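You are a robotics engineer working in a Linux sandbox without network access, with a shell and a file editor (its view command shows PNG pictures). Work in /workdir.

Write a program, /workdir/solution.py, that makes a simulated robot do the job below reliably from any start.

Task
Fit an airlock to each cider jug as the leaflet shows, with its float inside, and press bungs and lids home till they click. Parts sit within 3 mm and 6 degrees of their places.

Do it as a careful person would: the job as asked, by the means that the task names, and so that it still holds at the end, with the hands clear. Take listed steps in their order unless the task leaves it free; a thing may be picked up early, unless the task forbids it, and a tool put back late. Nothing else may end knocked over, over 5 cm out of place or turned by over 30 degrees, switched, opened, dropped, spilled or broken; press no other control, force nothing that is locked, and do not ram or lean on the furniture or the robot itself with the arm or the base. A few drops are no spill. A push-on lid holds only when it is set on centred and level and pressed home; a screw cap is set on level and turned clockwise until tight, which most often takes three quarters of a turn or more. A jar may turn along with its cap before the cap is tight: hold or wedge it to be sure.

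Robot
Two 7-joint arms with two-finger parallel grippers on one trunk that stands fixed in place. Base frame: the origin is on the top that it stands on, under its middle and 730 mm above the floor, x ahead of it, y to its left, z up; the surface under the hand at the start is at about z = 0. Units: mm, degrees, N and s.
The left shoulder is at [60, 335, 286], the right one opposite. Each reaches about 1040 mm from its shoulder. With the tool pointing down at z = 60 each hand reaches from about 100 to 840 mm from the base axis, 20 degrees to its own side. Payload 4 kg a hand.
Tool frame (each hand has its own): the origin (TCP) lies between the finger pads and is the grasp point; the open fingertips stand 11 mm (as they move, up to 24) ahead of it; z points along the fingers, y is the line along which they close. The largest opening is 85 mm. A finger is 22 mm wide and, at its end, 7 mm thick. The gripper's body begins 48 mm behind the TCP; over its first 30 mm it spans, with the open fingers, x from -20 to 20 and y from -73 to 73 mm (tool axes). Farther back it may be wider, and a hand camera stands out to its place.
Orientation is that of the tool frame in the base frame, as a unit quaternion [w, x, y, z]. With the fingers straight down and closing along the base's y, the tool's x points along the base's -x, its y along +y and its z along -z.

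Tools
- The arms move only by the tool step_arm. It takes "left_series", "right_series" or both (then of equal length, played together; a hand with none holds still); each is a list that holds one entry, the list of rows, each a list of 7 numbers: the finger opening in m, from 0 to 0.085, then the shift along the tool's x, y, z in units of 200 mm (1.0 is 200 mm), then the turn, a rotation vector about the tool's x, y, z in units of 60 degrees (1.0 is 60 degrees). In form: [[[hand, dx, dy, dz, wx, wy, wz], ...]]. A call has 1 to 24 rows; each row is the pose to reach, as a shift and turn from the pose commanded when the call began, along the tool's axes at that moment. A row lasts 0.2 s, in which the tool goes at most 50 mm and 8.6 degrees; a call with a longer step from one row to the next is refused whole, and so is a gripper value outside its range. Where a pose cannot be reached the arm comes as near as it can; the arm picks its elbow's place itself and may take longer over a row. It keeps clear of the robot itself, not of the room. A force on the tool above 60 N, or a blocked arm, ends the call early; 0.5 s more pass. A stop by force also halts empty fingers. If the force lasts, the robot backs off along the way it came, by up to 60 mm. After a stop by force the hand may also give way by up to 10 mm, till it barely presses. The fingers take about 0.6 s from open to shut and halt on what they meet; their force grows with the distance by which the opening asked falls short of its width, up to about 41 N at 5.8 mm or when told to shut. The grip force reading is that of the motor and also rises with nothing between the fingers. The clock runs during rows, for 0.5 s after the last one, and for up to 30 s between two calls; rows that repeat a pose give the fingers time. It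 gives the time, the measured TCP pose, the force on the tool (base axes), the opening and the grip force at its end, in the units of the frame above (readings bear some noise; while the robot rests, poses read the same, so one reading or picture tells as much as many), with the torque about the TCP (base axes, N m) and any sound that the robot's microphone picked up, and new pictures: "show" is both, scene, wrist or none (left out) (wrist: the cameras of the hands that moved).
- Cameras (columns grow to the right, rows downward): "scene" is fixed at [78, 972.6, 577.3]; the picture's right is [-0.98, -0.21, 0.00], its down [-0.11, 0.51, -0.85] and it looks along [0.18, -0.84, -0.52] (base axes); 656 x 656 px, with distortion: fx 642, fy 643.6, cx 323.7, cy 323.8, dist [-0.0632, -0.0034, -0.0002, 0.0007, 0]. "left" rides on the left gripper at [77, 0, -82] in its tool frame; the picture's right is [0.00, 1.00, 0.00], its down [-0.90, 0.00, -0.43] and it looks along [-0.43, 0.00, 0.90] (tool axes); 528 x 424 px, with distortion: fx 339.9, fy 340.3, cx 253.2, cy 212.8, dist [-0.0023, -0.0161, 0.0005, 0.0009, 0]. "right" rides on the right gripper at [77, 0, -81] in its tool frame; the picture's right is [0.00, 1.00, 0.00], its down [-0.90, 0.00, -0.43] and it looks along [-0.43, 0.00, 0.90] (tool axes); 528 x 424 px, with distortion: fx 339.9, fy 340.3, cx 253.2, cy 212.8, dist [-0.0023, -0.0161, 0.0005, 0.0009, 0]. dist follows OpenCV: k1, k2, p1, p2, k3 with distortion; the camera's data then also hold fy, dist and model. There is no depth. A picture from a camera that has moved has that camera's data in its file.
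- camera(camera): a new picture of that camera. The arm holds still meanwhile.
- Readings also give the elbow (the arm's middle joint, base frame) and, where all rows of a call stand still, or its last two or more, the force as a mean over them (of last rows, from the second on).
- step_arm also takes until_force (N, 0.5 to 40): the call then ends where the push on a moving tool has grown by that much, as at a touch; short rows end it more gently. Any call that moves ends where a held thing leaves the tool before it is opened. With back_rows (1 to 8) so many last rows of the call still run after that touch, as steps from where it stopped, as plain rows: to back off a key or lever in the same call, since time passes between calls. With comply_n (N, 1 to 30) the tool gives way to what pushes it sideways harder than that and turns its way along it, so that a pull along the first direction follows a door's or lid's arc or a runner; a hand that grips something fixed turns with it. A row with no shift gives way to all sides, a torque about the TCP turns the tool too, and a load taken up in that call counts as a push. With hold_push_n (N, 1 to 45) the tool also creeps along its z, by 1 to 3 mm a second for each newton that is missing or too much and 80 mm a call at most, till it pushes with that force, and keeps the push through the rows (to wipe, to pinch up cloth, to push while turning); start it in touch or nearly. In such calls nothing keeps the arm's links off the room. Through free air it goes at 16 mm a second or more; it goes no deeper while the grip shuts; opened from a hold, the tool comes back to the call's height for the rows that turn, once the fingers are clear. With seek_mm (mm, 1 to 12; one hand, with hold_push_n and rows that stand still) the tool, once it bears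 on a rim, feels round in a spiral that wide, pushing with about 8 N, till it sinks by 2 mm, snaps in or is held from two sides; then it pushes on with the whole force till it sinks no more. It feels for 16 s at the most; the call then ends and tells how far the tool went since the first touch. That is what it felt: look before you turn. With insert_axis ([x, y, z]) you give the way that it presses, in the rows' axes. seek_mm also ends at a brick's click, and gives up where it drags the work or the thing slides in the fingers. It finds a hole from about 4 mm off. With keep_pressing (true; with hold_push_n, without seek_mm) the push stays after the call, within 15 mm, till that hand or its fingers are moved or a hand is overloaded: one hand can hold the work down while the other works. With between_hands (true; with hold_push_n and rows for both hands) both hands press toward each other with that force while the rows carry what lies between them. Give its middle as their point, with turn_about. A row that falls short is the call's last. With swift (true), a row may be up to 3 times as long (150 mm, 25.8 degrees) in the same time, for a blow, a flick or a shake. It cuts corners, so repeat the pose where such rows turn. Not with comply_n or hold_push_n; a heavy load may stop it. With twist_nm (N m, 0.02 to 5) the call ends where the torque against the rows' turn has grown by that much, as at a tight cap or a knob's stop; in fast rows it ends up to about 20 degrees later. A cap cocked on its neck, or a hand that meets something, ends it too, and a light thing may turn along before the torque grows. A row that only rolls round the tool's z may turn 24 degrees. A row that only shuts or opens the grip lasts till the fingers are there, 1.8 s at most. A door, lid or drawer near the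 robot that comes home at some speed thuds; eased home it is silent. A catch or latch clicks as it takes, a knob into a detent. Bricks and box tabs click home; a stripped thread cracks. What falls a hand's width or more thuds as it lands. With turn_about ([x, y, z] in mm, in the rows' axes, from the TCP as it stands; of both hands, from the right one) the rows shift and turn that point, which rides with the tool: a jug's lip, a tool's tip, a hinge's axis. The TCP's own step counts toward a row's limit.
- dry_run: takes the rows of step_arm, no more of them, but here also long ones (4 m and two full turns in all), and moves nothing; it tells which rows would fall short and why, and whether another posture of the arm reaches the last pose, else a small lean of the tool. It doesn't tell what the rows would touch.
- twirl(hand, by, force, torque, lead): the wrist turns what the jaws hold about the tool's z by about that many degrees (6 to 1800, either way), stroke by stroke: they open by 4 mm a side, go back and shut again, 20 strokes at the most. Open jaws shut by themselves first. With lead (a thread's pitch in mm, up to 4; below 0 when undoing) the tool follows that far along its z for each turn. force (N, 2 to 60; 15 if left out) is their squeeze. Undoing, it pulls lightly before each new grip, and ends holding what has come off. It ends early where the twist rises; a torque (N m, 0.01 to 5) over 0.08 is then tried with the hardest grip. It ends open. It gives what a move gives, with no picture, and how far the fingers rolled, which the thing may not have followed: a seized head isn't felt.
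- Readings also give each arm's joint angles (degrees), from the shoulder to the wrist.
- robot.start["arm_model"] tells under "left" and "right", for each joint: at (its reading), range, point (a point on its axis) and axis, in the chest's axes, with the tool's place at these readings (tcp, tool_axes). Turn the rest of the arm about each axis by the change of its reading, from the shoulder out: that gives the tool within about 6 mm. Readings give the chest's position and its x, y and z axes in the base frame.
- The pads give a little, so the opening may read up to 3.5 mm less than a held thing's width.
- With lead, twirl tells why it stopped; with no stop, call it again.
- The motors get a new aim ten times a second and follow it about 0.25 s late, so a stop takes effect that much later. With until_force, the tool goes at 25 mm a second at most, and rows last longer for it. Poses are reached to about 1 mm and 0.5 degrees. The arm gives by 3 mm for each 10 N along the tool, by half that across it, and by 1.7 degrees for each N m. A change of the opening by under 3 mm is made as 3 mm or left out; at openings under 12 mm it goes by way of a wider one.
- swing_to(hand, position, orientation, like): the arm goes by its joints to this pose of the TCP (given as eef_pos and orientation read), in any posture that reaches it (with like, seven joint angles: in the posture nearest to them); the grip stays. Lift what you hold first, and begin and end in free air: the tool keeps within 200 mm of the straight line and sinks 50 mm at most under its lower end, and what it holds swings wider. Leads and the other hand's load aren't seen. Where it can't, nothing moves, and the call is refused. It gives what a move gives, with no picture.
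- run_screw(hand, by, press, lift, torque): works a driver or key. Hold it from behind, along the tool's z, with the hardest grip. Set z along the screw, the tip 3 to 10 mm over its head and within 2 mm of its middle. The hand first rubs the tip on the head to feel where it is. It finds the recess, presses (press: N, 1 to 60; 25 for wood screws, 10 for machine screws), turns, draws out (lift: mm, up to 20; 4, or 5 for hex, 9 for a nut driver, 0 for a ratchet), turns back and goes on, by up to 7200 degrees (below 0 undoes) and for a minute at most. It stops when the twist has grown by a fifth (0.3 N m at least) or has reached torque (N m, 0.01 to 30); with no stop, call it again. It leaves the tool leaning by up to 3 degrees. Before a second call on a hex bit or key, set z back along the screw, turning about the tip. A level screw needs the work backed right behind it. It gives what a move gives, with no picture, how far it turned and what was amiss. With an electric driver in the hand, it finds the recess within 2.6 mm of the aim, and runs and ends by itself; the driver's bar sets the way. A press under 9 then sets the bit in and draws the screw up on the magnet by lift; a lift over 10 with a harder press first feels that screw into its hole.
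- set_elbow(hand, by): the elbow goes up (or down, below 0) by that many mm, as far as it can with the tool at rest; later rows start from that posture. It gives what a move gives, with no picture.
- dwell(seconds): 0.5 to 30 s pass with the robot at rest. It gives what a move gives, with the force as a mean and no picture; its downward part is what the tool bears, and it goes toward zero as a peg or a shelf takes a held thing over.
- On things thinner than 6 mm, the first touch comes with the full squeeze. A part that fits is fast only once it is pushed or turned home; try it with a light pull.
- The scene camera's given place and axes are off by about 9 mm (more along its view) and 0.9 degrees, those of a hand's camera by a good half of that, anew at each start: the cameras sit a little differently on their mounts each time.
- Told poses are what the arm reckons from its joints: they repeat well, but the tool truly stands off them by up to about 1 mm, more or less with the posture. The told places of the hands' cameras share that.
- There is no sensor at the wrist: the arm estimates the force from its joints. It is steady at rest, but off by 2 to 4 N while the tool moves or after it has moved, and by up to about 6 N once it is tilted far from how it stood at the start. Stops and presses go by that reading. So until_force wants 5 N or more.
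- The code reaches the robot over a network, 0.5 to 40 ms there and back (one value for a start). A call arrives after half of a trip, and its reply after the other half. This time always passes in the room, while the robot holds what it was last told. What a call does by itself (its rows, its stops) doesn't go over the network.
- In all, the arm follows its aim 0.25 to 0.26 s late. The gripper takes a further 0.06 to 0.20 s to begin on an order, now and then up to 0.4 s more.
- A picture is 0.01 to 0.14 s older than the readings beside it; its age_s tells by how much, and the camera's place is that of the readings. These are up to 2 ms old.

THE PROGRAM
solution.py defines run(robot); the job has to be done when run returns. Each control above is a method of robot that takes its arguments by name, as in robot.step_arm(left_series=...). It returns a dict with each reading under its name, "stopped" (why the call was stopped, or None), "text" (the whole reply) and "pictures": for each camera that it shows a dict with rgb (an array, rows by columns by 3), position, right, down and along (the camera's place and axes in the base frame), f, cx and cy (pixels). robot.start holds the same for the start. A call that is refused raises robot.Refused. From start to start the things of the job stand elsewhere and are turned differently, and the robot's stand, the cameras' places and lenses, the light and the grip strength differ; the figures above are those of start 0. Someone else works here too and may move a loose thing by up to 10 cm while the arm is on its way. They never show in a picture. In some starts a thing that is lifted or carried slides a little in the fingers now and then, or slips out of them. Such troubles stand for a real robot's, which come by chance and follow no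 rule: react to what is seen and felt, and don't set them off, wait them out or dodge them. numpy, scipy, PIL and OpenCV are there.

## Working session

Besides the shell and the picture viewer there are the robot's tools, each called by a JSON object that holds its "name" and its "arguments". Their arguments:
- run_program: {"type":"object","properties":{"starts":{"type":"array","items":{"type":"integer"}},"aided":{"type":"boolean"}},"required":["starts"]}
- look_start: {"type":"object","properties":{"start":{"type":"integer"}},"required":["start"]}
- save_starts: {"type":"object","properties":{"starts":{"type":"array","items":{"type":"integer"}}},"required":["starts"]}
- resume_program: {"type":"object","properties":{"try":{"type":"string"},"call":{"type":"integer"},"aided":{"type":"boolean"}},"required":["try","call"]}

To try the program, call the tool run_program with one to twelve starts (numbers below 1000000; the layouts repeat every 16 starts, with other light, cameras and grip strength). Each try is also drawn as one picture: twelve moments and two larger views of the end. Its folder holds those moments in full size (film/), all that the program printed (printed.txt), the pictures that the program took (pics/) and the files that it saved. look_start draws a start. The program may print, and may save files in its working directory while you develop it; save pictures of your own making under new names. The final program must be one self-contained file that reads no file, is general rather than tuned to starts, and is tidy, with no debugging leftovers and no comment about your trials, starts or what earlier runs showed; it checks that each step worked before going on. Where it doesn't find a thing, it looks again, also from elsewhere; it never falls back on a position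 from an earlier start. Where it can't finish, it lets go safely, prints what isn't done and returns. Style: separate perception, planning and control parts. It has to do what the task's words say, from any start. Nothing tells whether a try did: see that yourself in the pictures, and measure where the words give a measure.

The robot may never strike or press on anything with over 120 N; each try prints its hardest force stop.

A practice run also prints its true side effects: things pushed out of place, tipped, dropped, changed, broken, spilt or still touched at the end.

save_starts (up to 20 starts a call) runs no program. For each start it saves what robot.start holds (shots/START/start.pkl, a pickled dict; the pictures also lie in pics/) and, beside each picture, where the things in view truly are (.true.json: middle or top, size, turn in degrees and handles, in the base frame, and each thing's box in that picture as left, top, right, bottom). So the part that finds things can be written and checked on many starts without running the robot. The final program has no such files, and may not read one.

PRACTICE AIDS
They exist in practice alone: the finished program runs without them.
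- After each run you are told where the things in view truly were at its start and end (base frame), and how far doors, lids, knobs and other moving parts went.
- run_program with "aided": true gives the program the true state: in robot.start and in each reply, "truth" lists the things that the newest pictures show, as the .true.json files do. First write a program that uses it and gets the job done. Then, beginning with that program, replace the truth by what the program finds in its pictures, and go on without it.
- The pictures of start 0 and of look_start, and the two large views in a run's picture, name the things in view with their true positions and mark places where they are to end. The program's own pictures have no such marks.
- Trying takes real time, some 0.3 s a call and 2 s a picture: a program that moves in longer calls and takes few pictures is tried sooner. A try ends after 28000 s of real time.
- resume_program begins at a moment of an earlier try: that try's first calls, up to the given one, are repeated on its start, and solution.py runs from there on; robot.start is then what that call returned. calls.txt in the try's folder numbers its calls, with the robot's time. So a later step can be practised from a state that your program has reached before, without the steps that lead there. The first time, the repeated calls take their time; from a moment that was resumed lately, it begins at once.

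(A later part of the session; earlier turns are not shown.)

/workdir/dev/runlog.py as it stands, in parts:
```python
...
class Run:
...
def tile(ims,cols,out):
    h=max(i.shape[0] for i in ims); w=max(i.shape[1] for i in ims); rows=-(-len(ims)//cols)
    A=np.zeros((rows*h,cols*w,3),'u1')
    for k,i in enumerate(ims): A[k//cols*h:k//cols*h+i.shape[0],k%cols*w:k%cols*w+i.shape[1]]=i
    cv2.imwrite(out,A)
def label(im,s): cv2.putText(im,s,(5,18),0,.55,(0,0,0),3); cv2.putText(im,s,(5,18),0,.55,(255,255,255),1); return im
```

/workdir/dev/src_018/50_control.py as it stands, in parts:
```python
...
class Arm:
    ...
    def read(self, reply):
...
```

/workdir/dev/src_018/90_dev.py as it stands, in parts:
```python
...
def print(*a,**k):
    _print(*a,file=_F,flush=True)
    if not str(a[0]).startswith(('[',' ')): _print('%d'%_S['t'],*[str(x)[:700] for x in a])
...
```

```bash
cd /workdir && awk -F'[[ ]' '{print}' runs/018_start103/log.txt | grep -n "" | sed -n '1,400p' | awk 'NR>=1' | grep -n -E "ERRAND|Setback|FAIL" | cut -c1-200 | head -60
```

```text
6:6:[185.4 #50 v17] ERRAND bung [ 209.8 -340.6   22.5] t0 left jug 0 cost 0.36 lean 0 tilt 0 open+18 [77. 67.  0. 40.  0. 73. 13.]
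16:16:[280.8 #93 v23] ERRAND bung [ 244.6 -395.2   22.5] t0 left jug -100 cost 0.35 lean 10 tilt 9 open+18 [75. 68.  0. 37. -3. 64. 16.]
17:17:[292.1 #99 v24]    refit FAIL bung [ 243.5 -395.8   22.5] t0.0 s0.17 true? [232.0, -341.0, 23.0] t0 moved [-1.1 -0.6 -0. ] col 0.00
18:18:Setback: the bung isn't where it was.
22:22:[310.2 #110 v28] ERRAND bung [ 233.  -341.3   22.5] t0 left jug -100 cost 0.18 lean 0 tilt 0 open+18 [76. 68.  0. 38.  0. 74. 59.]
32:32:[398.3 #148 v34] ERRAND bung [ 151.3 -500.2   17. ] t62 right jug 100 cost 0.98 lean 30 tilt 32 open+18 [-85.  41.   0. 125. -18.  45.  -8.]
49:49:[517.5 #209 v48] ERRAND body [302.6 202.3  58. ] t0 right jug 0 cost 0.13 lean 0 tilt 0 open+18 [66. 48.  0. 72.  0. 60. 54.]
57:57:[580.6 #234 v54] ERRAND body [414.7 116.1  16.5] t90 left jug 100 cost 3.29 lean 75 tilt 26 open+8 [ 51.  44.   0. 109.  39.  43. -18.]
65:65:[654.9 #265 v60] ERRAND body [330.3  93.9  16.5] t89 left jug -100 cost 6.50 lean 120 tilt 36 open+18 [ 40.  59.   0.  76.   1.  82. 142.]
77:77:[741.0 #306 v69] ERRAND float [224.  215.1  27. ] t0 right jug 100 cost 0.16 lean 0 tilt 0 open+18 [  73.   49.    0.   78.   -0.   52. -133.]
80:80:[773.2 #321 v73]    inhand FAIL
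82:82:Setback: the table wasn't felt.
86:86:[824.1 #347 v79]    inhand FAIL
88:88:Setback: the table wasn't felt.
92:92:[874.0 #373 v85]    inhand FAIL
94:94:Setback: the table wasn't felt.
98:98:[914.7 #397 v91]    inhand FAIL
100:100:Setback: the table wasn't felt.
108:108:[980.1 #433 v99]    refit FAIL float [241.6   3.4 191.6] t0.9 s0.22 true? [304.0, 63.0, 18.0] t0 moved [0.4 0.9 0.6] col 0.84
109:109:Setback: the float isn't in its seat.
110:110:[985.6 #439 v101]    refit FAIL float [241.6   1.2 191.8] t0.2 s0.19 true? [304.0, 63.0, 18.0] t0 moved [ 0.5 -1.4  0.8] col 0.81
114:114:[1007.9 #451 v107]    refit FAIL float [242.9   4.4 191.1] t0.5 s0.24 true? [304.0, 63.0, 18.0] t0 moved [1.7 1.9 0.1] col 0.86
115:115:[1007.9 #451 v107] ERRAND float [215.1 160.1  27. ] t0 right jug -100 cost 0.14 lean 0 tilt 0 open+18 [ 72.  44.   0.  91.   0.  45. 108.]
124:124:[1056.7 #476 v113] ERRAND float [303.8  62.2  18. ] t0 left jug 100 cost 1.57 lean -20 tilt 20 open+18 [ 34.  40.   0. 110. -21.  45. -32.]
140:140:Setback: no float can be taken.
190:190:[1581.1 #689 v191] ERRAND float [421.8 532.1  10.5] t90 left jug 0 cost 8.52 lean 0 tilt 7 open+18 [ -33.   36.    0.  120.  -13.   18. -134.]
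191:191:[1598.0 #694 v192]    refit FAIL float [423.5 530.4  10.5] t89.6 s0.17 true? [242.0, 3.0, 191.0] t0 moved [ 1.7 -1.7  0. ] col 0.62
192:192:Setback: the float isn't where it was.
```

```bash
cd /workdir && cat dev/src/50_control.py
```

```text
# ======================================================================================
# Control: one arm
# ======================================================================================

MOST_ROWS = 24
ROW_TURN = 7.0
STIFFNESS = 3.3     # N for each mm that the tool is sent into something
HARDEST_PRESS = 52.0


class Setback(Exception):
    """A step that didn't work. Its place, if any, is where things may have changed."""

    def __init__(self, reason, place=None):
        super().__init__(reason)
        self.place = place


class NoWay(Setback):
    """A pose to which no clear way was found."""


class Arm:
    def __init__(self, robot, side):
        self.robot, self.side = robot, side
        self.mount = CAMERA_MOUNT
        self.aim = WIDE_OPEN    # the opening asked for
        self.held = None        # a part, in the tool's frame
        self.clicks = 0
        self.read(robot.start)

    def read(self, reply):
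        w, x, y, z = reply[f"{self.side}_orientation"]
        self.tool = Pose(vec(*reply[f"{self.side}_eef_pos"]),
                         Rotation.from_quat([x, y, z, w]).as_matrix())
        joints = vec(*reply[f"{self.side}_joint angles"])
        self.posture = replace(Posture.of(self.side, joints), tool=self.tool)
        self.force = vec(*reply[f"{self.side}_ft_force"])
        self.opening = min(reply[f"{self.side}_gripper_width"], WIDE_OPEN + 0.5)
        self.grip_force = reply[f"{self.side}_finger_force"]
        self.clicks += any(sound in str(reply.get("heard")) for sound in ("snap", "click"))
        return reply

    @property
    def load(self):
        return self.held.solids if self.held else []

    @property
    def grasp(self):
        return Grasp(0.0, self.held.pose.inverse(), self.aim + HANDLING[self.held.model].squeeze)

    @property
    def solids(self):
        return self.posture.solids(self.opening) + [s.placed(self.tool) for s in self.load]

    def play(self, shift=ZERO, turn=ZERO, rows=1, **options):
        """One call: a shift and a turn, given in the base's axes, spread over so many rows."""
        whole = np.r_[shift @ self.tool.R / 200, turn @ self.tool.R / 60]
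        series = [[float(v) for v in (self.aim / 1000, *whole * k / rows)] for k in range(1, rows + 1)]
        try:
            return self.read(self.robot.step_arm(**{f"{self.side}_series": [series]}, **options))
        except self.robot.Refused as refusal:
            raise Setback(f"a move was refused: {refusal}") from refusal

    def move(self, goal, pace=25.0, touch=None):
        """Go straight to a pose, by so many mm a row. True if a touch of this force ended it."""
        options = {"until_force": touch} if touch else {}
        while True:
            shift, turn = goal.p - self.tool.p, rotvec_of(goal.R @ self.tool.R.T)
            rows = max(1, int(np.ceil(max(length(shift) / pace, length(turn) / ROW_TURN))))
            share = min(1.0, MOST_ROWS / rows)
            aim = self.tool.p + share * shift
            stopped = self.play(share * shift, share * turn, min(rows, MOST_ROWS), **options)["stopped"]
            if stopped and touch and "force" in stopped:
                return True
            if stopped or length(self.tool.p - aim) > 6:
                raise Setback(f"the {self.side} arm didn't get there: {stopped}", self.tool.p)
            if share == 1:
                return False

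    def approach(self, goal, touch=9.0):
        """Go to a pose with care; the last bit takes out the error of the way there."""
        before = goal.shifted(7 * unit(self.tool.p - goal.p))
        return self.move(before, 5, touch) or self.move(goal, 2, touch)

    def swing(self, goal):
        """Go by the joints, in legs short enough that the arm keeps to the planned way."""
        start = self.posture
        legs = int(np.max(np.abs(goal.joints - start.joints) / vec(*[50] * 6, 130))) + 1
        for leg in range(1, legs + 1):
            posture = start.towards(goal, leg / legs) if leg < legs else goal
            x, y, z, w = Rotation.from_matrix(posture.tool.R).as_quat().tolist()
            try:
                reply = self.read(self.robot.swing_to(
                    hand=self.side, position=posture.tool.p.tolist(), orientation=[w, x, y, z],
                    like=posture.joints.tolist()))
            except self.robot.Refused:
                self.move(posture.tool)
                continue
            if reply["stopped"]:
                raise Setback(f"the {self.side} arm was stopped: {reply['stopped']}", self.tool.p)

    def follow(self, route, goal):
        if route[0] is not self.posture:
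            self.move(route[0].tool)
        for posture in route[1:]:
            self.swing(posture)
        if route[-1] is not goal:
            self.move(goal.tool)

    def set_opening(self, opening):
        opening = float(np.clip(opening, 0, WIDE_OPEN))
        if abs(opening - self.aim) > 1:
            self.aim = opening
            self.play(rows=2)

    def take(self, shape, grasp):
        self.set_opening(grasp.width - HANDLING[shape].squeeze)
        self.held = Thing(shape, grasp.tool.inverse())

    def let_go(self):
        self.set_opening(self.grasp.width + RELEASE_GAP)
        self.held = None

    def look(self):
        picture = self.play(show="wrist")["pictures"][self.side]
        return View(picture, self.tool.p, self.opening, self.mount, self.load)

    def press(self, top):
        """Push down from this pose, harder and harder, until a click. True if there was one."""
        clicks, rest = self.clicks, self.force[2]
        self.move(top.shifted(-4 * Z), 1.2, touch=6)
        for _ in range(25):
            missing = HARDEST_PRESS - (self.force[2] - rest)
            if self.clicks > clicks or missing < 3 or self.tool.p[2] < top.p[2] - 6:
                break
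            if self.play(-min(2.2, missing / STIFFNESS) * Z, rows=3)["stopped"]:
                break
        self.play((HOVER + max(0.0, self.force[2] - rest) / STIFFNESS) * Z, rows=8)
        return self.clicks > clicks


# ======================================================================================
# Control: both arms at work
# ======================================================================================

class Worker:
    """The skills that the job is made of. Each checks its result, or raises a Setback."""

    def __init__(self, robot):
        self.arms = {side: Arm(robot, side) for side in SIDES}
        self.world = World()
        self.unpressed = []     # (shape, jug): set in, but not yet pressed home
        self.silent = set()     # (shape, jug): pressed with the whole force, with no click
        self.bound_for = None   # the jug that the part in hand is for

    @property
    def holder(self):
        return next((arm for arm in self.arms.values() if arm.held), None)

    def room(self, side, but=None):
        """An arm's room, once the other arm is out of the way (unless that holds something)."""
        other = self.arms[OTHER[side]]
        return self.room_among(self.arms[side], but, other.solids if other.held
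                               else parked(other.side).solids(WIDE_OPEN))

    def room_among(self, arm, but, solids):
        unseen = [] if self.world.is_known else [UNSEEN]
        return Room(arm.posture, self.world.solids(but) + unseen + solids, arm.load)

    def go(self, arm, tool):
        other = self.arms[OTHER[arm.side]]
        if not other.held:
            self.park(other)
        self.travel(arm, tool)

    def park(self, arm):
        if length(arm.tool.p - parked(arm.side).tool.p) > 10:
            self.travel(arm, parked(arm.side).tool)

    def travel(self, arm, tool):
        """Straight there if that is near and clear; else up, over and down."""
        goal = Posture.reaching(arm.side, tool)
        for _ in range(3 if goal else 0):
            room = self.room_among(arm, None, self.arms[OTHER[arm.side]].solids)
            near = (length(tool.p - arm.tool.p) < 130
                    and np.abs(goal.joints - arm.posture.joints).max() < 30)
            if near and room.crowding([arm.tool, tool], arm.opening) < 0.4:
                arm.move(tool)
                return
            route = room.route(goal, arm.opening) or room.with_less_margin().route(goal, arm.opening)
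            if route:
                arm.follow(route, goal)
                return
            if any(room.open_above(arm.posture, arm.opening)):
                break
            arm.move(arm.tool.shifted(20 * (Z - arm.tool.z)), touch=12)
        raise NoWay(f"the {arm.side} arm has no way to {tool.p.round()}")

    def views_from(self, arm, postures):
        views = []
        for posture in postures:
            with suppress(NoWay):
                self.go(arm, posture.tool)
                views.append(arm.look())
        return views

    def survey(self):
        """Look over the whole table with both hands, and learn how their cameras sit."""
        everything = []
        for arm in reversed(self.arms.values()):
            views = self.views_from(arm, survey_postures(arm.side))
            arm.mount = calibrate(views)
            for view in views:
                view.mount = arm.mount
            everything += views
        self.world.update(everything)

    def look_at(self, point, distance, tilts, count):
        """Views of a point from several sides, by the hand that can take them best."""
        arms = [self.holder] if self.holder else self.arms.values()
        plans = {arm: plan_looks_around(self.room(arm.side), point, self.world.fixed_solids(),
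                                        distance, tilts, arm.opening, count) for arm in arms}
        arm = max(plans, key=lambda arm: (len(plans[arm]), -length(arm.tool.p - point)))
        return self.views_from(arm, plans[arm])

    def take_in(self, views, place, half):
        """Bring what is known of the table around a place up to date. True if that could be."""
        if len(views) >= 2:
            x, y = place[:2, None] + vec(-half, half)
            self.world.update(views, x, y, self.holder and self.holder.held.model)
        return len(views) >= 2

    def look_around(self, place):
        point = vec(*place[:2], floor_height(place, self.world.fixed_solids()) + 20)
        self.take_in(self.look_at(point, 380, (0, 20, 35), 4), place, 240)

    def inspect(self, part):
        """Look at a loose part from close by."""
        if self.take_in(self.look_at(part.middle, 240, (25, 50), 4), part.middle, 110):
            self.world.note_inspected(part.middle)
        else:
            part.inspected = True

    def check_seat(self, shape, jug, clicked=False):
        """Look into a seat, and count its part as fitted if it is there. True if it is."""
        top = self.world.seated(shape, jug).pose.outer(shape.height * Z)
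        steep = (10,) if shape is FLOAT else (15, 30)   # a float shows only from straight above
        seen = None
        self.world.fitted.append((shape, jug))
        try:
            views = self.look_at(top, 190, steep, 2)
            seen = views and self.world.find_seated(shape, jug, views)
        finally:
            if not seen:
                self.world.fitted.remove((shape, jug))
        if seen and HANDLING[shape].loose and not clicked:
            self.unpressed.append((shape, jug))
        return bool(seen)

    def check_hold(self, arm, views):
        """Measure how the part lies in the fingers."""
        name = arm.held.model.name
        if arm.grip_force < 6:
            arm.let_go()
            raise Setback(f"the {name} isn't in the hand", arm.tool.p)
        seen = find_in_hand(arm.held, views)
        if seen is None:
            self.set_down(arm)
            raise Setback(f"the {name} lay askew in the hand", arm.tool.p)
        arm.held = seen

    def grip(self, arm, part, grasp, pick, slack, screens):
        """Go to a part, look once more at how it lies, and close the fingers on it."""
        arm.set_opening(pick.opening)
        self.go(arm, backed_off(pick.tool))
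        seen = refit(part, [arm.look()], slack, screens)
        if seen is None:
            raise Setback(f"the {part.model.name} isn't where it was", part.middle)
        tool = pick.tool.turned(turn_onto(part.pose.z, seen.pose.z), part.middle)
        tool = tool.shifted(seen.middle - part.middle)
        if arm.approach(tool) and length(arm.tool.p - tool.p) > 2.5:
            arm.move(backed_off(tool), 10)
            raise Setback(f"the hand met something on its way to the {part.model.name}", part.middle)
        arm.take(part.model, grasp)

    def fetch(self, shape):
        errands = Errands(self.world, shape, self.room)
        errand = errands.first()
        if errand is None:
            raise Setback(f"no {shape.name} can be taken", errands.parts[0].middle)
        arm, part = self.arms[errand.side], errand.part
        pick = errands.pick(arm.side, part, errand.grasp)
        tilt = 0.0 if abs(part.pose.z[2]) > 0.999 else 1.5
        self.grip(arm, part, errand.grasp, pick, (2.5, 2.5, 0.3, tilt, tilt, 3),
                  self.world.solids(but=part))
        self.world.loose.remove(part)
        self.bound_for = errand.jug
        arm.move(lifted(arm.tool, part, self.room(arm.side).carrying([])), 8)
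        self.check_hold(arm, [arm.look()])

    def deliver(self, arm):
        """Set the held part in; where the grasp doesn't allow it, arrange for another one."""
        shape, room = arm.held.model, self.room(arm.side).carrying([])
        jugs = sorted(self.world.open_jugs(shape), key=lambda jug: jug != self.bound_for)
        for jug in jugs:
            place = plan_place(room, self.world.seated(shape, jug), arm.grasp)
            if place:
                self.set_in(arm, jug, place.tool)
                return
        taker = self.arms[OTHER[arm.side]]
        taker_room = self.room_among(taker, None, [])
        grasps = placing_grasps(taker_room, [self.world.seated(shape, jug) for jug in jugs])
        offer = plan_offer(room.carrying(arm.load), arm.held, arm.opening, taker_room, grasps)
        if offer:
            self.hand_over(arm, offer.tool, taker, grasps)
        else:
            self.set_down(arm)

    def hand_over(self, giver, offer, taker, grasps):
        self.go(giver, offer)
        self.check_hold(giver, [giver.look()])
        part = Thing(giver.held.model, giver.tool @ giver.held.pose)
        giver_solids = giver.posture.solids(giver.opening)
        taking = plan_taking(self.room_among(taker, None, giver_solids), part, grasps)
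        try:
            if taking is None:
                raise Setback("the other hand can't reach the part")
            self.grip(taker, part, *taking, (2, 2, 2, 1.5, 1.5, 1.5), giver_solids)
            if taker.grip_force < 6:
                taker.let_go()
                taker.move(backed_off(taker.tool), 10)
                raise Setback("the other hand didn't get hold of the part")
        except Setback:
            if giver.grip_force >= 6:
                self.set_down(giver)
            raise
        giver.let_go()
        giver.move(backed_off(giver.tool), 8)
        self.check_hold(taker, [taker.look()])

    def set_down(self, arm):
        """Lay the held part on a free spot of the table."""
        afterwards = Errands(self.world, arm.held.model, lambda side, part: Room(
            parked(side), self.world.solids() + parked(OTHER[side]).solids(WIDE_OPEN)))
        spot = plan_set_down(self.room(arm.side), arm.held, arm.opening,
                             self.world.table_spots(), afterwards.is_handy)
        if spot is None:
            raise Setback("there is no free spot on the table")
        self.go(arm, backed_off(spot.tool))
        arm.approach(spot.tool)
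        if not arm.move(spot.tool.shifted(-7 * Z), 1.0, touch=6):
            arm.move(backed_off(spot.tool), 10)
            raise Setback("the table wasn't felt", spot.tool.p)
        arm.move(arm.tool.shifted(1.5 * Z))
        part = Thing(arm.held.model, arm.tool @ arm.held.pose)
        arm.let_go()
        arm.move(backed_off(arm.tool), 10)
        self.world.loose.append(part)

    def close_looks(self, arm, hover, point):
        tools = plan_close_looks(self.room(arm.side), hover, point, arm.opening)
        views = []
        for tool in tools or [hover]:
            if views:
                arm.move(tool)
            else:
                self.go(arm, tool)
            views.append(arm.look())
        return views

    def set_in(self, arm, jug, release):
        shape = arm.held.model
        handling, nominal = HANDLING[shape], self.world.seated(shape, jug).pose.p
        mouth = vec(*nominal[:2], handling.mouth_z)
        hover = hover_over(release, shape, arm.grasp)
        views = self.close_looks(arm, hover, mouth)
        self.check_hold(arm, views)
        seat = self.world.find_seat(shape, jug, views)
        if seat is None:
            seat = self.world.find_seat(shape, jug, self.look_at(mouth, 220, (15, 30), 2))
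            if seat is None:
                raise Setback("the jug isn't where it was", nominal)
            self.go(arm, hover)
            self.check_hold(arm, [arm.look()])
        clicks = arm.clicks
        self.lower(arm, release, seat)
        arm.let_go()
        arm.move(arm.tool.shifted(BACK_OFF * Z), 8)
        if not self.check_seat(shape, jug, clicked=arm.clicks > clicks):
            raise Setback(f"the {shape.name} isn't in its seat", nominal)

    def lower(self, arm, release, seat):
        """Bring the held part down into its seat, trying to the sides where it lands on a rim."""
        shape = arm.held.model
        handling = HANDLING[shape]
        upright = turn_onto((release @ arm.held.pose).z, Z) @ release.R
        home = Pose(seat - upright @ arm.held.pose.p, upright)
        mouth = handling.mouth_z - SEAT_Z[shape]
        deepest = release_height(shape, arm.grasp) - SEAT_Z[shape]
        aim = deepest + (handling.gap if deepest <= handling.loose else 0)
        arm.move(home.shifted((mouth + HOVER) * Z))
        for offset in search_pattern(handling.play):
            if arm.approach(home.shifted(offset + (mouth + 3) * Z)):
                break
            arm.move(home.shifted(offset + aim * Z), 0.6 if shape is LID else 1.5, touch=6)
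            height = arm.tool.p[2] - home.p[2]
            if deepest + 2 < height < mouth - 4 and shape in (BUNG, BODY):
                arm.move(home.shifted(offset + aim * Z), 1.5, touch=16)
                height = arm.tool.p[2] - home.p[2]
            if height < deepest + min(5, (mouth - deepest) / 2):
                if shape is not LID or not self.has_swung(arm):
                    return
                break
            arm.move(home.shifted(offset + (mouth + 10) * Z), 5)
        arm.move(home.shifted((mouth + HOVER) * Z), 8)
        raise Setback(f"the {shape.name} didn't go in")

    @staticmethod
    def has_swung(arm):
        """Whether the held part has turned in the fingers, as a lid does that catches on a rim."""
        seen = find_in_hand(arm.held, [arm.look()])
        return seen is not None and angle_between(seen.pose.z, arm.held.pose.z) > 6

    def press_home(self, shape, jug):
        seat = self.world.seated(shape, jug)
        press = min((plan_press(self.room(side), seat) for side in SIDES), key=cost_of)
        if press is None:
            raise Setback(f"no hand can press the {shape.name}")
        arm = self.arms[press.posture.side]
        arm.set_opening(0)
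        self.go(arm, press.tool.shifted(HOVER * Z))
        arm.move(press.tool.shifted(6 * Z), 5, touch=9)
        if arm.press(press.tool):
            self.silent.discard((shape, jug))
        elif (shape, jug) not in self.silent:
            self.silent.add((shape, jug))
            raise Setback(f"the {shape.name} didn't click", seat.pose.p)
        self.unpressed.remove((shape, jug))
```

```bash
cd /workdir && sed -n 64,123p runs/018_start103/log.txt | cut -c1-220; cat dev/src/35_world.py
```

```text
[654.9 #265 v60]    refit  body [242.3   3.1 177.6] t0.3 s0.82 err [ 0.3  0.1 -0.4] tilt 0 moved [ 0.5 -0.3 -0.4] col 0.90
[654.9 #265 v60] ERRAND body [330.3  93.9  16.5] t89 left jug -100 cost 6.50 lean 120 tilt 36 open+18 [ 40.  59.   0.  76.   1.  82. 142.]
[670.8 #269 v61]    refit  body [331.3  94.3  16.6] t91.0 s0.76 err [ 1.3  0.3 -0.4] tilt 90 moved [1.  0.4 0.1] col 0.93
[679.2 #274 v62]    inhand s0.68 d [-0.   0.2 -0. ] turn 0.3 tilt 90.7 err [ 1.2 -0.2 -0.3] tilt 90 w 8.8 36.8
[679.2 #274 v62] HAND_OVER
[685.2 #277 v63]    inhand s0.76 d [ 0.  -0.1 -0. ] turn 0.1 tilt 89.8 err [ 0.6  0.5 -0.2] tilt 89 w 8.8 36.7
[693.9 #281 v64]    refit  body [360.5  79.4 400.8] t89.9 s0.74 err [0.5 0.4 0.8] tilt 89 moved [-0.1 -0.1  1.1] col 0.90
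[703.6 #287 v65]    inhand s0.56 d [-0.2  0.2  0.1] turn 0.1 tilt 90.3 err [0.8 0.3 1.5] tilt 89 w 32.8 23.6
[722.7 #296 v67]    inhand s0.81 d [ 1.  -0.2  0.2] turn 1.4 tilt 1.3 err [-0.8  0.8 -1.3] tilt 1 w 32.3 23.8
[722.7 #296 v67]    refit  bung [ 242.4 -197.   152.5] t0.3 s0.61 err [-0.6  0.   0.5] tilt 0 moved [-0.4 -0.3  1. ] col 0.90
[722.7 #296 v67]    seat [ 242.5 -197.   134. ] vs nominal [-0.3 -0.3  1. ]
[732.7 #300 v67]    lowered: foot [ 0.1  0.6 -1.2] f [ 0.9 -3.8  0.6] [  51.    7.   -2.  120.   12.   68. -148.]
[741.0 #306 v69]    refit  body [ 242.7 -196.9  177.8] t0.4 s0.87 err [-0.3  0.1 -0.2] tilt 0 moved [ 0.2  0.1 -0.2] col 0.76
[741.0 #306 v69] ERRAND float [224.  215.1  27. ] t0 right jug 100 cost 0.16 lean 0 tilt 0 open+18 [  73.   49.    0.   78.   -0.   52. -133.]
[757.7 #311 v70]    refit  float [223.5 215.1  27. ] t0.0 s0.73 err [-0.5  0.1  0. ] tilt 0 moved [-0.5 -0.   0. ] col 0.62
[766.6 #316 v71]    inhand s0.63 d [0.9 0.1 0.1] turn 0.1 tilt 0.1 err [-0.3 -0.4  1.2] tilt 0 w 20.8 24.1
[773.2 #321 v73]    inhand FAIL
[773.2 #321 v73] SET_DOWN
Setback: the table wasn't felt.
[789.5 #330 v73] LOOK AROUND [ 510. -360.   51.]
[808.3 #341 v77] update props {'carrier': ([242.0, -97.0], 0.83), 'rack': ([283.0, 206.0], 0.78), 'board': ([270.0, -395.0], 0.84), 'bench': ([450.0, 251.0], 0.83), 'leaflet': ([448.0, -16.0], 0.78)}
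      float [215 160  27] t0 0.82 | float [303  67  18] t0 0.72 | lid [ 340 -395   15] t0 0.86 | lid [ 271 -306   14] t26 0.84 | lid [ 257 -528    6] t0 0.64
[824.1 #347 v79]    inhand FAIL
[824.1 #347 v79] SET_DOWN
Setback: the table wasn't felt.
[840.1 #356 v79] LOOK AROUND [ 510. -360.   51.]
[861.4 #367 v83] update props {'carrier': ([242.0, -97.0], 0.83), 'rack': ([283.0, 206.0], 0.78), 'board': ([270.0, -395.0], 0.84), 'bench': ([450.0, 251.0], 0.83), 'leaflet': ([448.0, -16.0], 0.78)}
      float [215 160  27] t0 0.82 | float [303  67  18] t0 0.72 | lid [ 340 -395   15] t0 0.86 | lid [ 271 -306   14] t26 0.84
[874.0 #373 v85]    inhand FAIL
[874.0 #373 v85] SET_DOWN
Setback: the table wasn't felt.
[890.7 #383 v85] LOOK AROUND [ 510. -360.   51.]
[904.0 #392 v89] update props {'carrier': ([242.0, -97.0], 0.83), 'rack': ([283.0, 206.0], 0.78), 'board': ([270.0, -395.0], 0.84), 'bench': ([450.0, 251.0], 0.83), 'leaflet': ([448.0, -16.0], 0.78)}
      float [215 160  27] t0 0.82 | float [303  67  18] t0 0.72 | lid [ 271 -306   14] t26 0.84 | lid [ 340 -395   15] t0 0.62
[914.7 #397 v91]    inhand FAIL
[914.7 #397 v91] SET_DOWN
Setback: the table wasn't felt.
[930.8 #406 v91] LOOK AROUND [ 510. -360.   51.]
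[952.2 #417 v95] update props {'carrier': ([242.0, -97.0], 0.83), 'rack': ([283.0, 206.0], 0.78), 'board': ([270.0, -395.0], 0.84), 'bench': ([450.0, 251.0], 0.83), 'leaflet': ([448.0, -16.0], 0.78)}
      float [215 160  27] t0 0.82 | float [303  67  18] t0 0.72 | lid [ 271 -306   14] t26 0.84 | lid [ 340 -395   15] t0 0.62
[964.4 #423 v97]    inhand s0.30 d [-5.4 -0.  -3.8] turn 2.0 tilt 2.2 true? [235.0, -76.0, 313.0] t2 w 18.9 18.4
[964.4 #423 v97]    refit  body [241.4   2.5 177.8] t0.3 s0.85 err [-0.6 -0.5 -0.2] tilt 0 moved [-0.1 -0.5 -0.2] col 0.71
[964.4 #423 v97]    seat [241.2   2.6 172.8] vs nominal [-0.3 -0.4 -0.2]
[972.4 #427 v97]    lowered: foot [-0.2  0.  31.2] f [ 1.  -2.   0.9] [ 59.  15.  -1. 100.  -1.  67. -30.]
[980.1 #433 v99]    refit FAIL float [241.6   3.4 191.6] t0.9 s0.22 true? [304.0, 63.0, 18.0] t0 moved [0.4 0.9 0.6] col 0.84
Setback: the float isn't in its seat.
[985.6 #439 v101]    refit FAIL float [241.6   1.2 191.8] t0.2 s0.19 true? [304.0, 63.0, 18.0] t0 moved [ 0.5 -1.4  0.8] col 0.81
[985.6 #439 v101] LOOK AROUND [241.5   3.  173. ]
[1001.2 #447 v105] update props {'carrier': ([242.0, -97.0], 0.83), 'rack': ([283.0, 206.0], 0.78), 'board': ([270.0, -395.0], 0.84), 'bench': ([450.0, 251.0], 0.83), 'leaflet': ([448.0, -16.0], 0.78)}
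      float [215 160  27] t0 0.81 | float [304  62  18] t0 0.80 | lid [ 271 -307   14] t25 0.71 | lid [ 340 -395   15] t0 0.62
[1007.9 #451 v107]    refit FAIL float [242.9   4.4 191.1] t0.5 s0.24 true? [304.0, 63.0, 18.0] t0 moved [1.7 1.9 0.1] col 0.86
[1007.9 #451 v107] ERRAND float [215.1 160.1  27. ] t0 right jug -100 cost 0.14 lean 0 tilt 0 open+18 [ 72.  44.   0.  91.   0.  45. 108.]
[1023.5 #456 v108]    refit  float [215.6 160.3  27. ] t0.0 s0.71 err [ 0.6 -0.7  0. ] tilt 0 moved [0.5 0.1 0. ] col 0.87
[1031.9 #461 v109]    inhand s0.70 d [ 0.2 -0.1  0. ] turn 0.1 tilt 0.2 err [ 0.6 -0.4  0.7] tilt 0 w 20.8 23.5
[1039.3 #466 v111]    inhand s0.79 d [-0. -0.  0.] turn 0.1 tilt 0.2 err [ 0.1 -0.1  0.4] tilt 0 w 20.8 23.4
[1039.3 #466 v111]    refit  body [ 242.8 -197.3  178. ] t0.3 s0.85 err [-0.2 -0.3  0. ] tilt 0 moved [0.7 0.2 0. ] col 0.91
[1039.3 #466 v111]    seat [ 242.7 -197.2  173. ] vs nominal [0.5 0.3 0. ]
[1047.9 #470 v111]    lowered: foot [ 0.5 -0.1 27.2] f [ 0.5 -2.1  1.4] [ 32.  -8.  -4. 125.  -0.  62. 145.]
[1056.7 #476 v113]    refit  float [ 242.8 -197.1  191.4] t0.1 s0.71 err [-0.2 -0.1  0.4] tilt 0 moved [0.2 0.1 0.4] col 0.93
[1056.7 #476 v113]    tube 0.13
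# ======================================================================================
# Perception: close views, and what is known of the work
# ======================================================================================

ORDER = (BUNG, BODY, FLOAT, LID)
SEAT_Z = {BUNG: 138.0, BODY: 133.0, FLOAT: 173.0, LID: 214.0}
LEAST_CLOSE_SUPPORT = 0.3
FAIR_MARGIN, SURE_MARGIN = 0.07, 0.15       # over the least support of a part's shape
STANDS = ("carrier", "rack", "board")


def refit(part, views, slack, screens, limit=5.0):
    """The part as close views show it; None if it isn't within the limit of where it should be."""
    seen = best_fit(part.model, [part.pose], views, slack, 6, pivot=part.model.middle,
                    screens=screens)
    there = (seen.score > LEAST_CLOSE_SUPPORT and length(seen.middle - part.middle) < limit
             and colour_share(seen, views, screens) > 0.2)
    return seen if there else None


def find_in_hand(held, views):
    """The held part in the tool's frame; between flat pads it can only slide and swing.

    One camera tells distance poorly, so a slide is believed only if it fits clearly better.
    """
    views = [view.from_the_hand() for view in views]
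    model, opening = held.model, views[0].opening
    if model is BUNG and opening > 1.6 * BUNG.radius:
        model = Squeezed(BUNG, vec(1, (opening + 0.3) / (2 * BUNG.radius), 1))
    pads = (fingertip(opening) - 8) * Z
    pivot, sliding = held.pose.inner(pads), (3, 0.2, 3, 0.3, 4, 0.3)
    poses = [held.pose.turned(rotation(swing * Y), pads).shifted(vec(x, 0, z))
             for x, z, swing in product((0, -4, 4), (0, -4, 4, 8), (0, -12, 12))]
    rough = sorted((best_fit(model, [pose], views[-1:], sliding, 6, pivot=pivot) for pose in poses),
                   key=lambda thing: -thing.score)
    slid = best_fit(model, [thing.pose for thing in rough[:3]], views, sliding, 4, pivot=pivot)
    kept = best_fit(model, [held.pose], views, (1.5, 0.2, 0.2, 0.3, 0.5, 0.3), 4, pivot=pivot)
    seen = replace(kept if kept.score > slid.score - 0.14 else slid, model=held.model)
    return seen if seen.score > LEAST_CLOSE_SUPPORT else None


def is_gone(prop, views, screens):
    """Whether the views show enough of a prop's place to tell that it isn't there."""
    shown = sum(len(visible_curves(prop.model, prop.pose, view, screens).look) for view in views)
    if shown < 0.5 * len(prop.model.curves.look):
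        return False
    seen = best_fit(prop.model, [prop.pose], views, (2, 2, 1.5, 0, 0, 0.5), 4, screens=screens)
    points = prop.model.curves.points
    shifts = (seen.pose.outer(points) - prop.pose.outer(points))[:, :2]
    return seen.score < LEAST_PROP_SUPPORT or length(shifts).max() > 3.5


def is_same(old, new):
    return length(old.middle - new.middle) < 4 and abs(old.pose.z @ new.pose.z) > 0.98


def needs_inspection(part):
    """Whether a loose part lies askew or was seen poorly, and so wants a closer look."""
    plain = part.pose.z[2] > 0.98 and part.score > LEAST_SUPPORT[part.model] + SURE_MARGIN
    return not (plain or part.inspected)


class World:
    """The props, the loose parts, and which parts each jug has got."""

    def __init__(self):
        self.props = {}
        self.loose = []
        self.fitted = []    # (shape, jug)

    def seated(self, shape, jug):
        return Thing(shape, self.props["carrier"].pose @ Pose(vec(jug, 0, SEAT_Z[shape])))

    def fitted_parts(self):
        return [self.seated(shape, jug) for shape, jug in self.fitted]

    def loose_parts(self, shape):
        return [part for part in self.loose if part.model is shape]

    def open_jugs(self, shape):
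        return [jug for jug in JUGS if (shape, jug) not in self.fitted]

    def fixed_solids(self):
        return solids_of([*self.props.values(), *self.fitted_parts()])

    def solids(self, but=None):
        things = (*self.props.values(), *self.fitted_parts(), *self.loose)
        return solids_of(thing for thing in things if thing is not but)

    def table_spots(self):
        """Spots among the work or close beside it, and so well in from the table's edges."""
        spots = np.array([(x, y, 0.0) for x in range(150, 600, 30) for y in range(-750, 900, 30)])
        stands = [self.props[name].pose.p for name in STANDS if name in self.props]
        return spots[length(spots[:, None] - stands).min(axis=1) < 250]

    def update(self, views, x=TABLE_X, y=TABLE_Y, held=None):
        """Take in what the views show of this part of the table, while a shape may be held."""
        plan = Plan(views, np.clip(x, *TABLE_X), np.clip(y, *TABLE_Y))
        self.update_props(plan)
        for shape in ORDER:
            known = self.loose_parts(shape)
            self.loose = [part for part in self.loose if part not in known]
            wanted = len(self.open_jugs(shape)) - (shape is held)
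            if wanted:
                solids = [*self.solids(), *FIXTURES]
                unseen = [part for part in known
                          if len(nearest_views(part.middle, views, solids, 2)) < 2]
                found = find_parts(shape, plan, solids + solids_of(unseen),
                                   [part for part in known if part not in unseen])
                found = [next((old for old in known if old.inspected and is_same(old, part)), part)
                         for part in found]
                self.loose += sorted(unseen + found, key=lambda part: -part.score)[:wanted]

    def note_inspected(self, place):
        """What close views of this place didn't bear out isn't there."""
        for part in [part for part in self.loose if length((part.middle - place)[:2]) < 40]:
            part.inspected = True
            if part.score < LEAST_SUPPORT[part.model] + FAIR_MARGIN:
                self.loose.remove(part)

    def update_props(self, plan):
        gone = [name for name, prop in self.props.items() if name in STANDS
                and is_gone(prop, plan.views, self.solids(but=prop))]
        if gone or not self.is_known:
            for name, prop in find_props(plan).items():
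                old = self.props.get(name)
                if old and name == "carrier" and old.pose.R[:, 0] @ prop.pose.R[:, 0] < 0:
                    prop.pose = prop.pose.turned(rotation(180 * Z), prop.pose.p)
                if old is None or name in gone:
                    self.props[name] = prop

    @property
    def is_known(self):
        return "carrier" in self.props and "leaflet" in self.props

    def screens_for(self, jug):
        return solids_of(self.seated(*fit) for fit in self.fitted if fit[1] != jug)

    def find_seat(self, shape, jug, views):
        """Where close views put the foot of this shape in a jug; None if they don't show it.

        The carrier's known place follows what is seen.
        """
        carrier, screens = self.props["carrier"], self.screens_for(jug)
        if shape is BUNG:
            seen = best_fit(CARRIER, [carrier.pose], views, LEVEL, 6, screens=screens)
            if seen.score < LEAST_PROP_SUPPORT:
                return None
            seat = seen.pose.outer(vec(jug, 0, SEAT_Z[BUNG]))
        else:
            base = BUNG if shape is BODY else BODY
            seen = refit(self.seated(base, jug), views, (1.5, 1.5, 1, 1, 1, 0), screens)
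            if seen is None:
                return None
            top = seen.pose.outer(base.height * Z)
            seat = top + (SEAT_Z[shape] - SEAT_Z[base] - base.height) * Z
        carrier.pose = carrier.pose.shifted((seat - self.seated(shape, jug).pose.p) * vec(1, 1, 0))
        return seat

    def find_seated(self, shape, jug, views):
        """The part that the views show in this seat, or None. A float hides the cup's tube."""
        seen = refit(self.seated(shape, jug), views, (2, 2, 1.5, 1.5, 1.5, 0),
                     self.screens_for(jug) + self.props["carrier"].solids, limit=4.0)
        if seen and shape is FLOAT:
            tube = best_fit(TUBE, [self.seated(BODY, jug).pose], views, (1, 1, 0.5, 0, 0, 0), 3)
            seen = seen if seen.score > tube.score else None
        return seen if seen and angle_between(seen.pose.z, Z) < 6 else None
```

```bash
cd /workdir && cat dev/runlog.py; cat dev/src/90_dev.py
```

```text
exec(open('/workdir/dev/load.py').read())
MODELS={m.name:m for m in (BUNG,BODY,FLOAT,LID,CARRIER,RACK,BOARD,BENCH,LEAFLET)}
def unpack(t): return t and Thing(MODELS[t[0]],Pose(t[1],t[2]),t[3])
class Run:
    def __init__(s,n):
        s.dir=sorted(glob.glob('/workdir/runs/%03d_*'%int(n)))[0] if '_' not in str(n) else '/workdir/runs/'+n
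        s.D=pickle.load(open(s.dir+'/log.pkl','rb')); s.events=s.D['events']; s.M={k:Pose(*v) for k,v in s.D['mounts'].items()}; s.c={}
    def view(s,i):
        if i not in s.c:
            l=s.D['views'][i]; pic=dict(l['pic']); pic['rgb']=cv2.imdecode(np.frombuffer(pic['rgb'],'u1'),1)
            held=Thing(MODELS[l['held'][0]],Pose(*l['held'][1:])).solids if l['held'] else ()
            v=View(pic,l['p'],l['w'],s.M[l['side']],held); v.side=l['side']; v.truth=l['truth']; v.n=i; s.c[i]=v
        return s.c[i]
    def world(s,e):
        w=World(); W=e['world']; w.props={t[0]:unpack(t) for t in W['props']}; w.loose=[unpack(t) for t in W['loose']]; w.fitted=[(MODELS[n],j) for n,j in W['fitted']]; return w
def tile(ims,cols,out):
    h=max(i.shape[0] for i in ims); w=max(i.shape[1] for i in ims); rows=-(-len(ims)//cols)
    A=np.zeros((rows*h,cols*w,3),'u1')
    for k,i in enumerate(ims): A[k//cols*h:k//cols*h+i.shape[0],k%cols*w:k%cols*w+i.shape[1]]=i
    cv2.imwrite(out,A)
def label(im,s): cv2.putText(im,s,(5,18),0,.55,(0,0,0),3); cv2.putText(im,s,(5,18),0,.55,(255,255,255),1); return im
# ---------------- dev tail (never in the final file) ----------------
import pickle as _pk, time as _tm, traceback as _tb
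np.set_printoptions(precision=1, suppress=True, linewidth=220)
_NAMES={'bung':'bored bung','body':'airlock body','float':'airlock float','lid':'airlock lid','carrier':'cider carrier'}
_S=dict(t=0,truth=[],calls=0,views=[],events=[],cpu=0)
_F=open('log.txt','w'); _print=print
def print(*a,**k):
    _print(*a,file=_F,flush=True)
    if not str(a[0]).startswith(('[',' ')): _print('%d'%_S['t'],*[str(x)[:700] for x in a])
def _log(*a): print('[%5.1f #%d v%d]'%(_S['t'],_S['calls'],len(_S['views'])-1),*a)
def _true(name,p,axis=None):
    T=[t for t in _S['truth'] if t['name']==_NAMES[name]]
    if not T: return ''
    t=min(T,key=lambda t:length(p-vec(*t['centre']))); d=p-vec(*t['centre'])
    return 'err %s tilt %s'%(d,t['tilt']) if length(d)<25 else 'true? %s t%s'%(t['centre'],t['tilt'])
def _desc(t): return 'None' if t is None else '%s %s t%.1f s%.2f %s'%(t.model.name,t.middle,angle_between(t.pose.z,Z),t.score,_true(t.model.name,t.middle))
def _wrap(owner,name,after=None,before=None):
    g=globals(); f=g[name] if owner is None else getattr(owner,name)
    def w(*a,**k):
        if before: before(*a,**k)
        r=f(*a,**k)
        if after: after(r,*a,**k)
        return r
    if owner is None: g[name]=w
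    else: setattr(owner,name,w)
def _read(r,arm,reply):
    _S['t']=reply['time']; _S['calls']+=reply is not arm.robot.start; _S['arm']=arm
    if reply.get('truth'): _S['truth']=reply['truth']
    if reply.get('pictures') and reply is not arm.robot.start: _S['pic']=reply['pictures'].get(arm.side)
    if reply.get('heard'): _log('   heard',reply['heard'],'f',arm.force)
    if reply.get('stopped'): _log('   stopped',reply['stopped'][:(52 if 'as much as was asked' in reply['stopped'] else 400)],arm.tool.p,'f',arm.force,'w',arm.opening,arm.grip_force)
_wrap(Arm,'read',_read)
def _look(v,arm):
    pic=dict(_S['pic']); pic['rgb']=cv2.imencode('.png',np.asarray(pic['rgb']))[1].tobytes()
    v.n=len(_S['views'])
    _S['views'].append(dict(pic=pic,p=arm.tool.p,w=arm.opening,side=arm.side,truth=_S['truth'],t=_S['t'],held=arm.held and (arm.held.model.name,arm.held.pose.p,arm.held.pose.R)))
_wrap(Arm,'look',_look)
def _swing(r,arm,goal):
    if length(arm.posture.elbow-goal.elbow)>25: _log('   POSTURE',goal.joints,arm.posture.joints)
_wrap(Arm,'swing',_swing)
def _pack(t): return t and (t.model.name,t.pose.p,t.pose.R,t.score)
def _state(w): return dict(props=[_pack(t) for t in w.props.values()],loose=[_pack(t) for t in w.loose],fitted=[(s.name,j) for s,j in w.fitted])
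def _ev(kind,views,**k): _S['events'].append(dict(kind=kind,views=[v.n for v in views],world=_state(_S['worker'].world),**k))
def _upd(r,w,views,*a):
    _log('update props',{n:(t.pose.p[:2].round().tolist(),round(t.score,2)) for n,t in w.props.items()})
    print('     ',' | '.join('%s %s t%d %.2f'%(t.model.name,t.middle.round().astype(int),angle_between(t.pose.z,Z),t.score) for t in w.loose))
_wrap(World,'update',_upd,lambda w,views,*a:_ev('update',views,xy=a[:2]))
_refit0=refit
def refit(part,views,slack,screens,limit=5.0):
    r=_refit0(part,views,slack,screens,limit)
    seen=r or best_fit(part.model,[part.pose],views,slack,6,pivot=part.model.middle,screens=screens)
    if r or seen.score>0.1: _log('   refit','' if r else 'FAIL',_desc(seen),'moved',seen.middle-part.middle,'col %.2f'%colour_share(seen,views,screens))
    _ev('refit',views,part=_pack(part),slack=slack,seen=_pack(seen),ok=bool(r)); return r
def _inhand(r,held,views):
    if r is None: _log('   inhand FAIL')
    else:
        tool=views[-1].tool; t=Thing(r.model,tool@r.pose)
        _log('   inhand s%.2f'%r.score,'d',r.middle-held.middle,'turn %.1f'%angle_between(r.pose.z,held.pose.z),'tilt %.1f'%angle_between(t.pose.z,Z),_true(r.model.name,t.middle),'w',views[-1].opening,_S['arm'].grip_force)
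    _ev('inhand',views,part=_pack(held),seen=_pack(r))
_wrap(None,'find_in_hand',_inhand)
_wrap(World,'find_seat',lambda r,w,sh,jug,views:_log('   seat',r,'vs nominal',r is not None and r-_S['nom']),lambda w,sh,jug,views:_S.update(nom=w.seated(sh,jug).pose.p))
def _errand(e,E):
    if e: p=E.pick(e.side,e.part,e.grasp); _log('ERRAND',e.part.model.name,e.part.middle,'t%d'%angle_between(e.part.pose.z,Z),e.side,'jug',e.jug,'cost %.2f lean %d tilt %d open+%d'%(e.cost,round(e.grasp.lean),angle_between(p.tool.z,-Z),p.opening-e.grasp.width),p.posture.joints.round())
_wrap(Errands,'first',_errand)
for _n in ('hand_over','set_down'): _wrap(Worker,_n,None,lambda *a,_n=_n:_log(_n.upper()))
_wrap(Worker,'look_around',None,lambda w,place:_log('LOOK AROUND',place))
_wrap(Worker,'inspect',None,lambda w,part:_log('INSPECT',_desc(part)))
_bf0=best_fit
def best_fit(model,*a,**k):
    r=_bf0(model,*a,**k)
    if model is TUBE: _log('   tube %.2f'%r.score)
    return r
_wrap(Worker,'lower',lambda r,w,arm,release,seat:_log('   lowered: foot',(arm.tool@arm.held.pose).p-seat,'f',arm.force,arm.posture.joints.round()))
_wrap(Arm,'press',lambda r,arm,top:_log('   pressed',arm.side,r,'top',top.p))
def _verdict(robot):
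    T=_S['truth']
    if not T: return
    c=[t for t in T if t['name']=='cider carrier'][0]; C=Pose(vec(*c['centre'][:2],0),rotation(c['yaw']*Z)); ok=True; s=''
    for j in JUGS:
        for n,z in (('bung',152),('body',178),('float',191),('lid',220)):
            p=C.outer(vec(j,0,z)); t=min((t for t in T if t['name']==_NAMES[n]),key=lambda t:length(p-vec(*t['centre'])),default=None)
            d=vec(*t['centre'])-p if t else vec(99,99,99); good=t and length(d[:2])<2.6 and abs(d[2])<0.6 and t['tilt']<5; ok&=bool(good)
            s+=' %s%s:%.0f/%.0f/t%s'%('' if good else '!!',n[:2],length(d[:2]),d[2],t and t['tilt'])
    print('VERDICT','OK' if ok else 'BAD '+' '.join(x for x in s.split() if '!!' in x)); print(' ',s)
_run0=run
_wrap(Stage,'carry_out',None,lambda s: s.shape is LID and s.worker.arms['left'].robot.camera(camera='scene'))
_W0=Worker.__init__
def _init(self,robot): _W0(self,robot); _S['worker']=self
Worker.__init__=_init
def run(robot):
    try: _run0(robot)
    except Exception: _tb.print_exc(); print(_tb.format_exc())
    finally:
        try: _verdict(robot)
        except Exception: print(_tb.format_exc())
        w=_S['worker']; _log('END cpu %.0f'%_tm.process_time())
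        _pk.dump(dict(views=_S['views'],events=_S['events'],mounts={s:(a.mount.p,a.mount.R) for s,a in w.arms.items()}),open('log.pkl','wb'))
```

```bash
cd /workdir && export OMP_NUM_THREADS=1 OPENBLAS_NUM_THREADS=1 && cat > dev/t55.py <<'E'
import sys
exec(open('/workdir/dev/runlog.py').read())
r=Run(sys.argv[1]); ims=[]
for i in map(int,sys.argv[2:]):
    l=r.D['views'][i]; im=cv2.imdecode(np.frombuffer(l['pic']['rgb'],'u1'),1)[...,::-1].copy()
    print(i,l['t'],l['p'].round(1),l['w'],[(t['name'],t['centre'],t['tilt']) for t in l['truth'] if 'float' in t['name']])
    ims.append(label(im,'v%d t%.0f'%(i,l['t'])))
tile(ims,3,'/tmp/a.png')
E
python dev/t55.py 018_start103 71 72 73 79 96 97; grep -n -i -E "slip|slid|drop|moved|side eff" runs/018_start103/*.txt | grep -v log.txt | head; ls runs/018_start103
```

```text
71 766.6 [224.3 215.3 123.6] 20.8 [('airlock float', [304.0, 63.0, 18.0], 0), ('airlock float', [225.0, 215.0, 91.0], 0), ('airlock float', [215.0, 161.0, 27.0], 0)]
72 771.2 [229.4  47.1 296.8] 19.2 [('airlock float', [304.0, 63.0, 18.0], 0), ('airlock float', [230.0, 47.0, 305.0], 0), ('airlock float', [215.0, 161.0, 27.0], 0)]
73 773.2 [292.6  64.5 298.4] 19.2 [('airlock float', [304.0, 63.0, 18.0], 0), ('airlock float', [293.0, 64.0, 306.0], 1), ('airlock float', [215.0, 161.0, 27.0], 0)]
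79 824.1 [316.3 -24.1 297. ] 19.2 [('airlock float', [304.0, 63.0, 18.0], 0), ('airlock float', [316.0, -24.0, 305.0], 0), ('airlock float', [215.0, 161.0, 27.0], 0)]
96 962.6 [201.9 -20.6 297.3] 18.9 [('airlock float', [304.0, 63.0, 18.0], 0), ('airlock float', [202.0, -20.0, 313.0], 2), ('airlock float', [215.0, 161.0, 27.0], 0)]
97 964.4 [235.5 -75.8 297.2] 18.9 [('airlock float', [304.0, 63.0, 18.0], 0), ('airlock float', [235.0, -76.0, 313.0], 2), ('airlock float', [215.0, 161.0, 27.0], 0)]
calls.txt
film
film.png
log.pkl
log.txt
pics
printed.txt
solution.py
```

View /tmp/a.png

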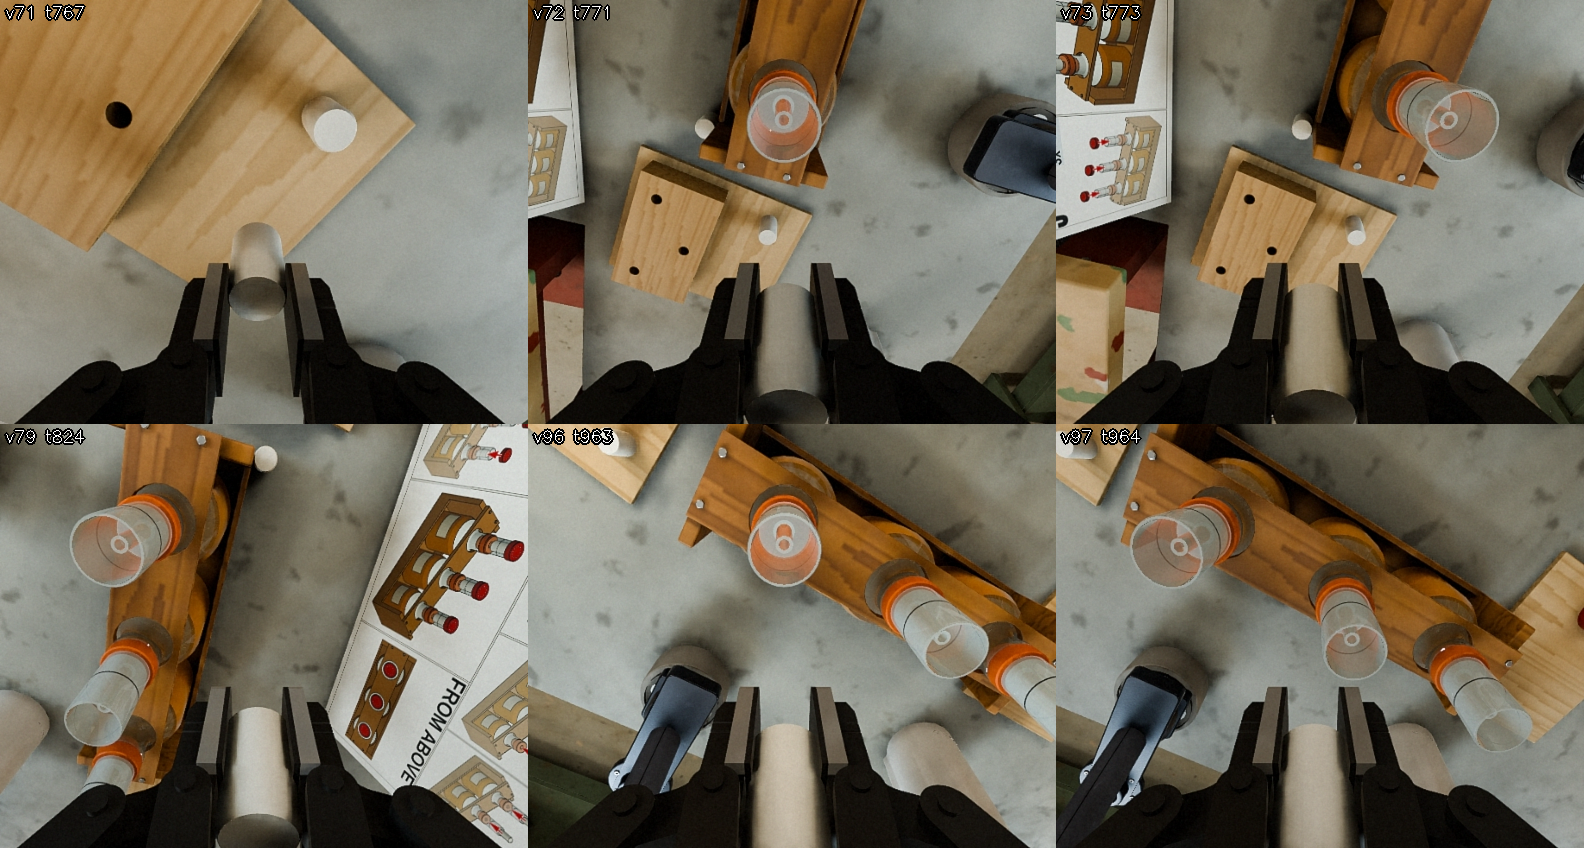

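```bash
cd /workdir && sed -n '312,325p' runs/018_start103/calls.txt | cut -c1-420; cat runs/018_start103/printed.txt | head -40
```

```text
312 760.7 s step_arm
313 762.0 s step_arm
314 763.6 s step_arm
315 765.9 s step_arm
316 766.6 s step_arm
317 768.5 s step_arm
318 770.5 s swing_to
319 771.2 s step_arm
320 772.5 s step_arm
321 773.2 s step_arm
322 776.3 s swing_to
323 778.5 s swing_to
324 779.6 s step_arm
325 782.5 s step_arm
292 Setback: the bung isn't where it was.
788 Setback: the table wasn't felt.
838 Setback: the table wasn't felt.
889 Setback: the table wasn't felt.
929 Setback: the table wasn't felt.
980 Setback: the float isn't in its seat.
1151 Setback: no float can be taken.
1598 Setback: the float isn't where it was.
1899 Not done: 1 x float, 3 x lid.
1899 VERDICT BAD !!bu:100/0/t0 !!li:310/-206/t27 !!fl:100/0/t0 !!li:211/-206/t27 !!li:113/-206/t27
```

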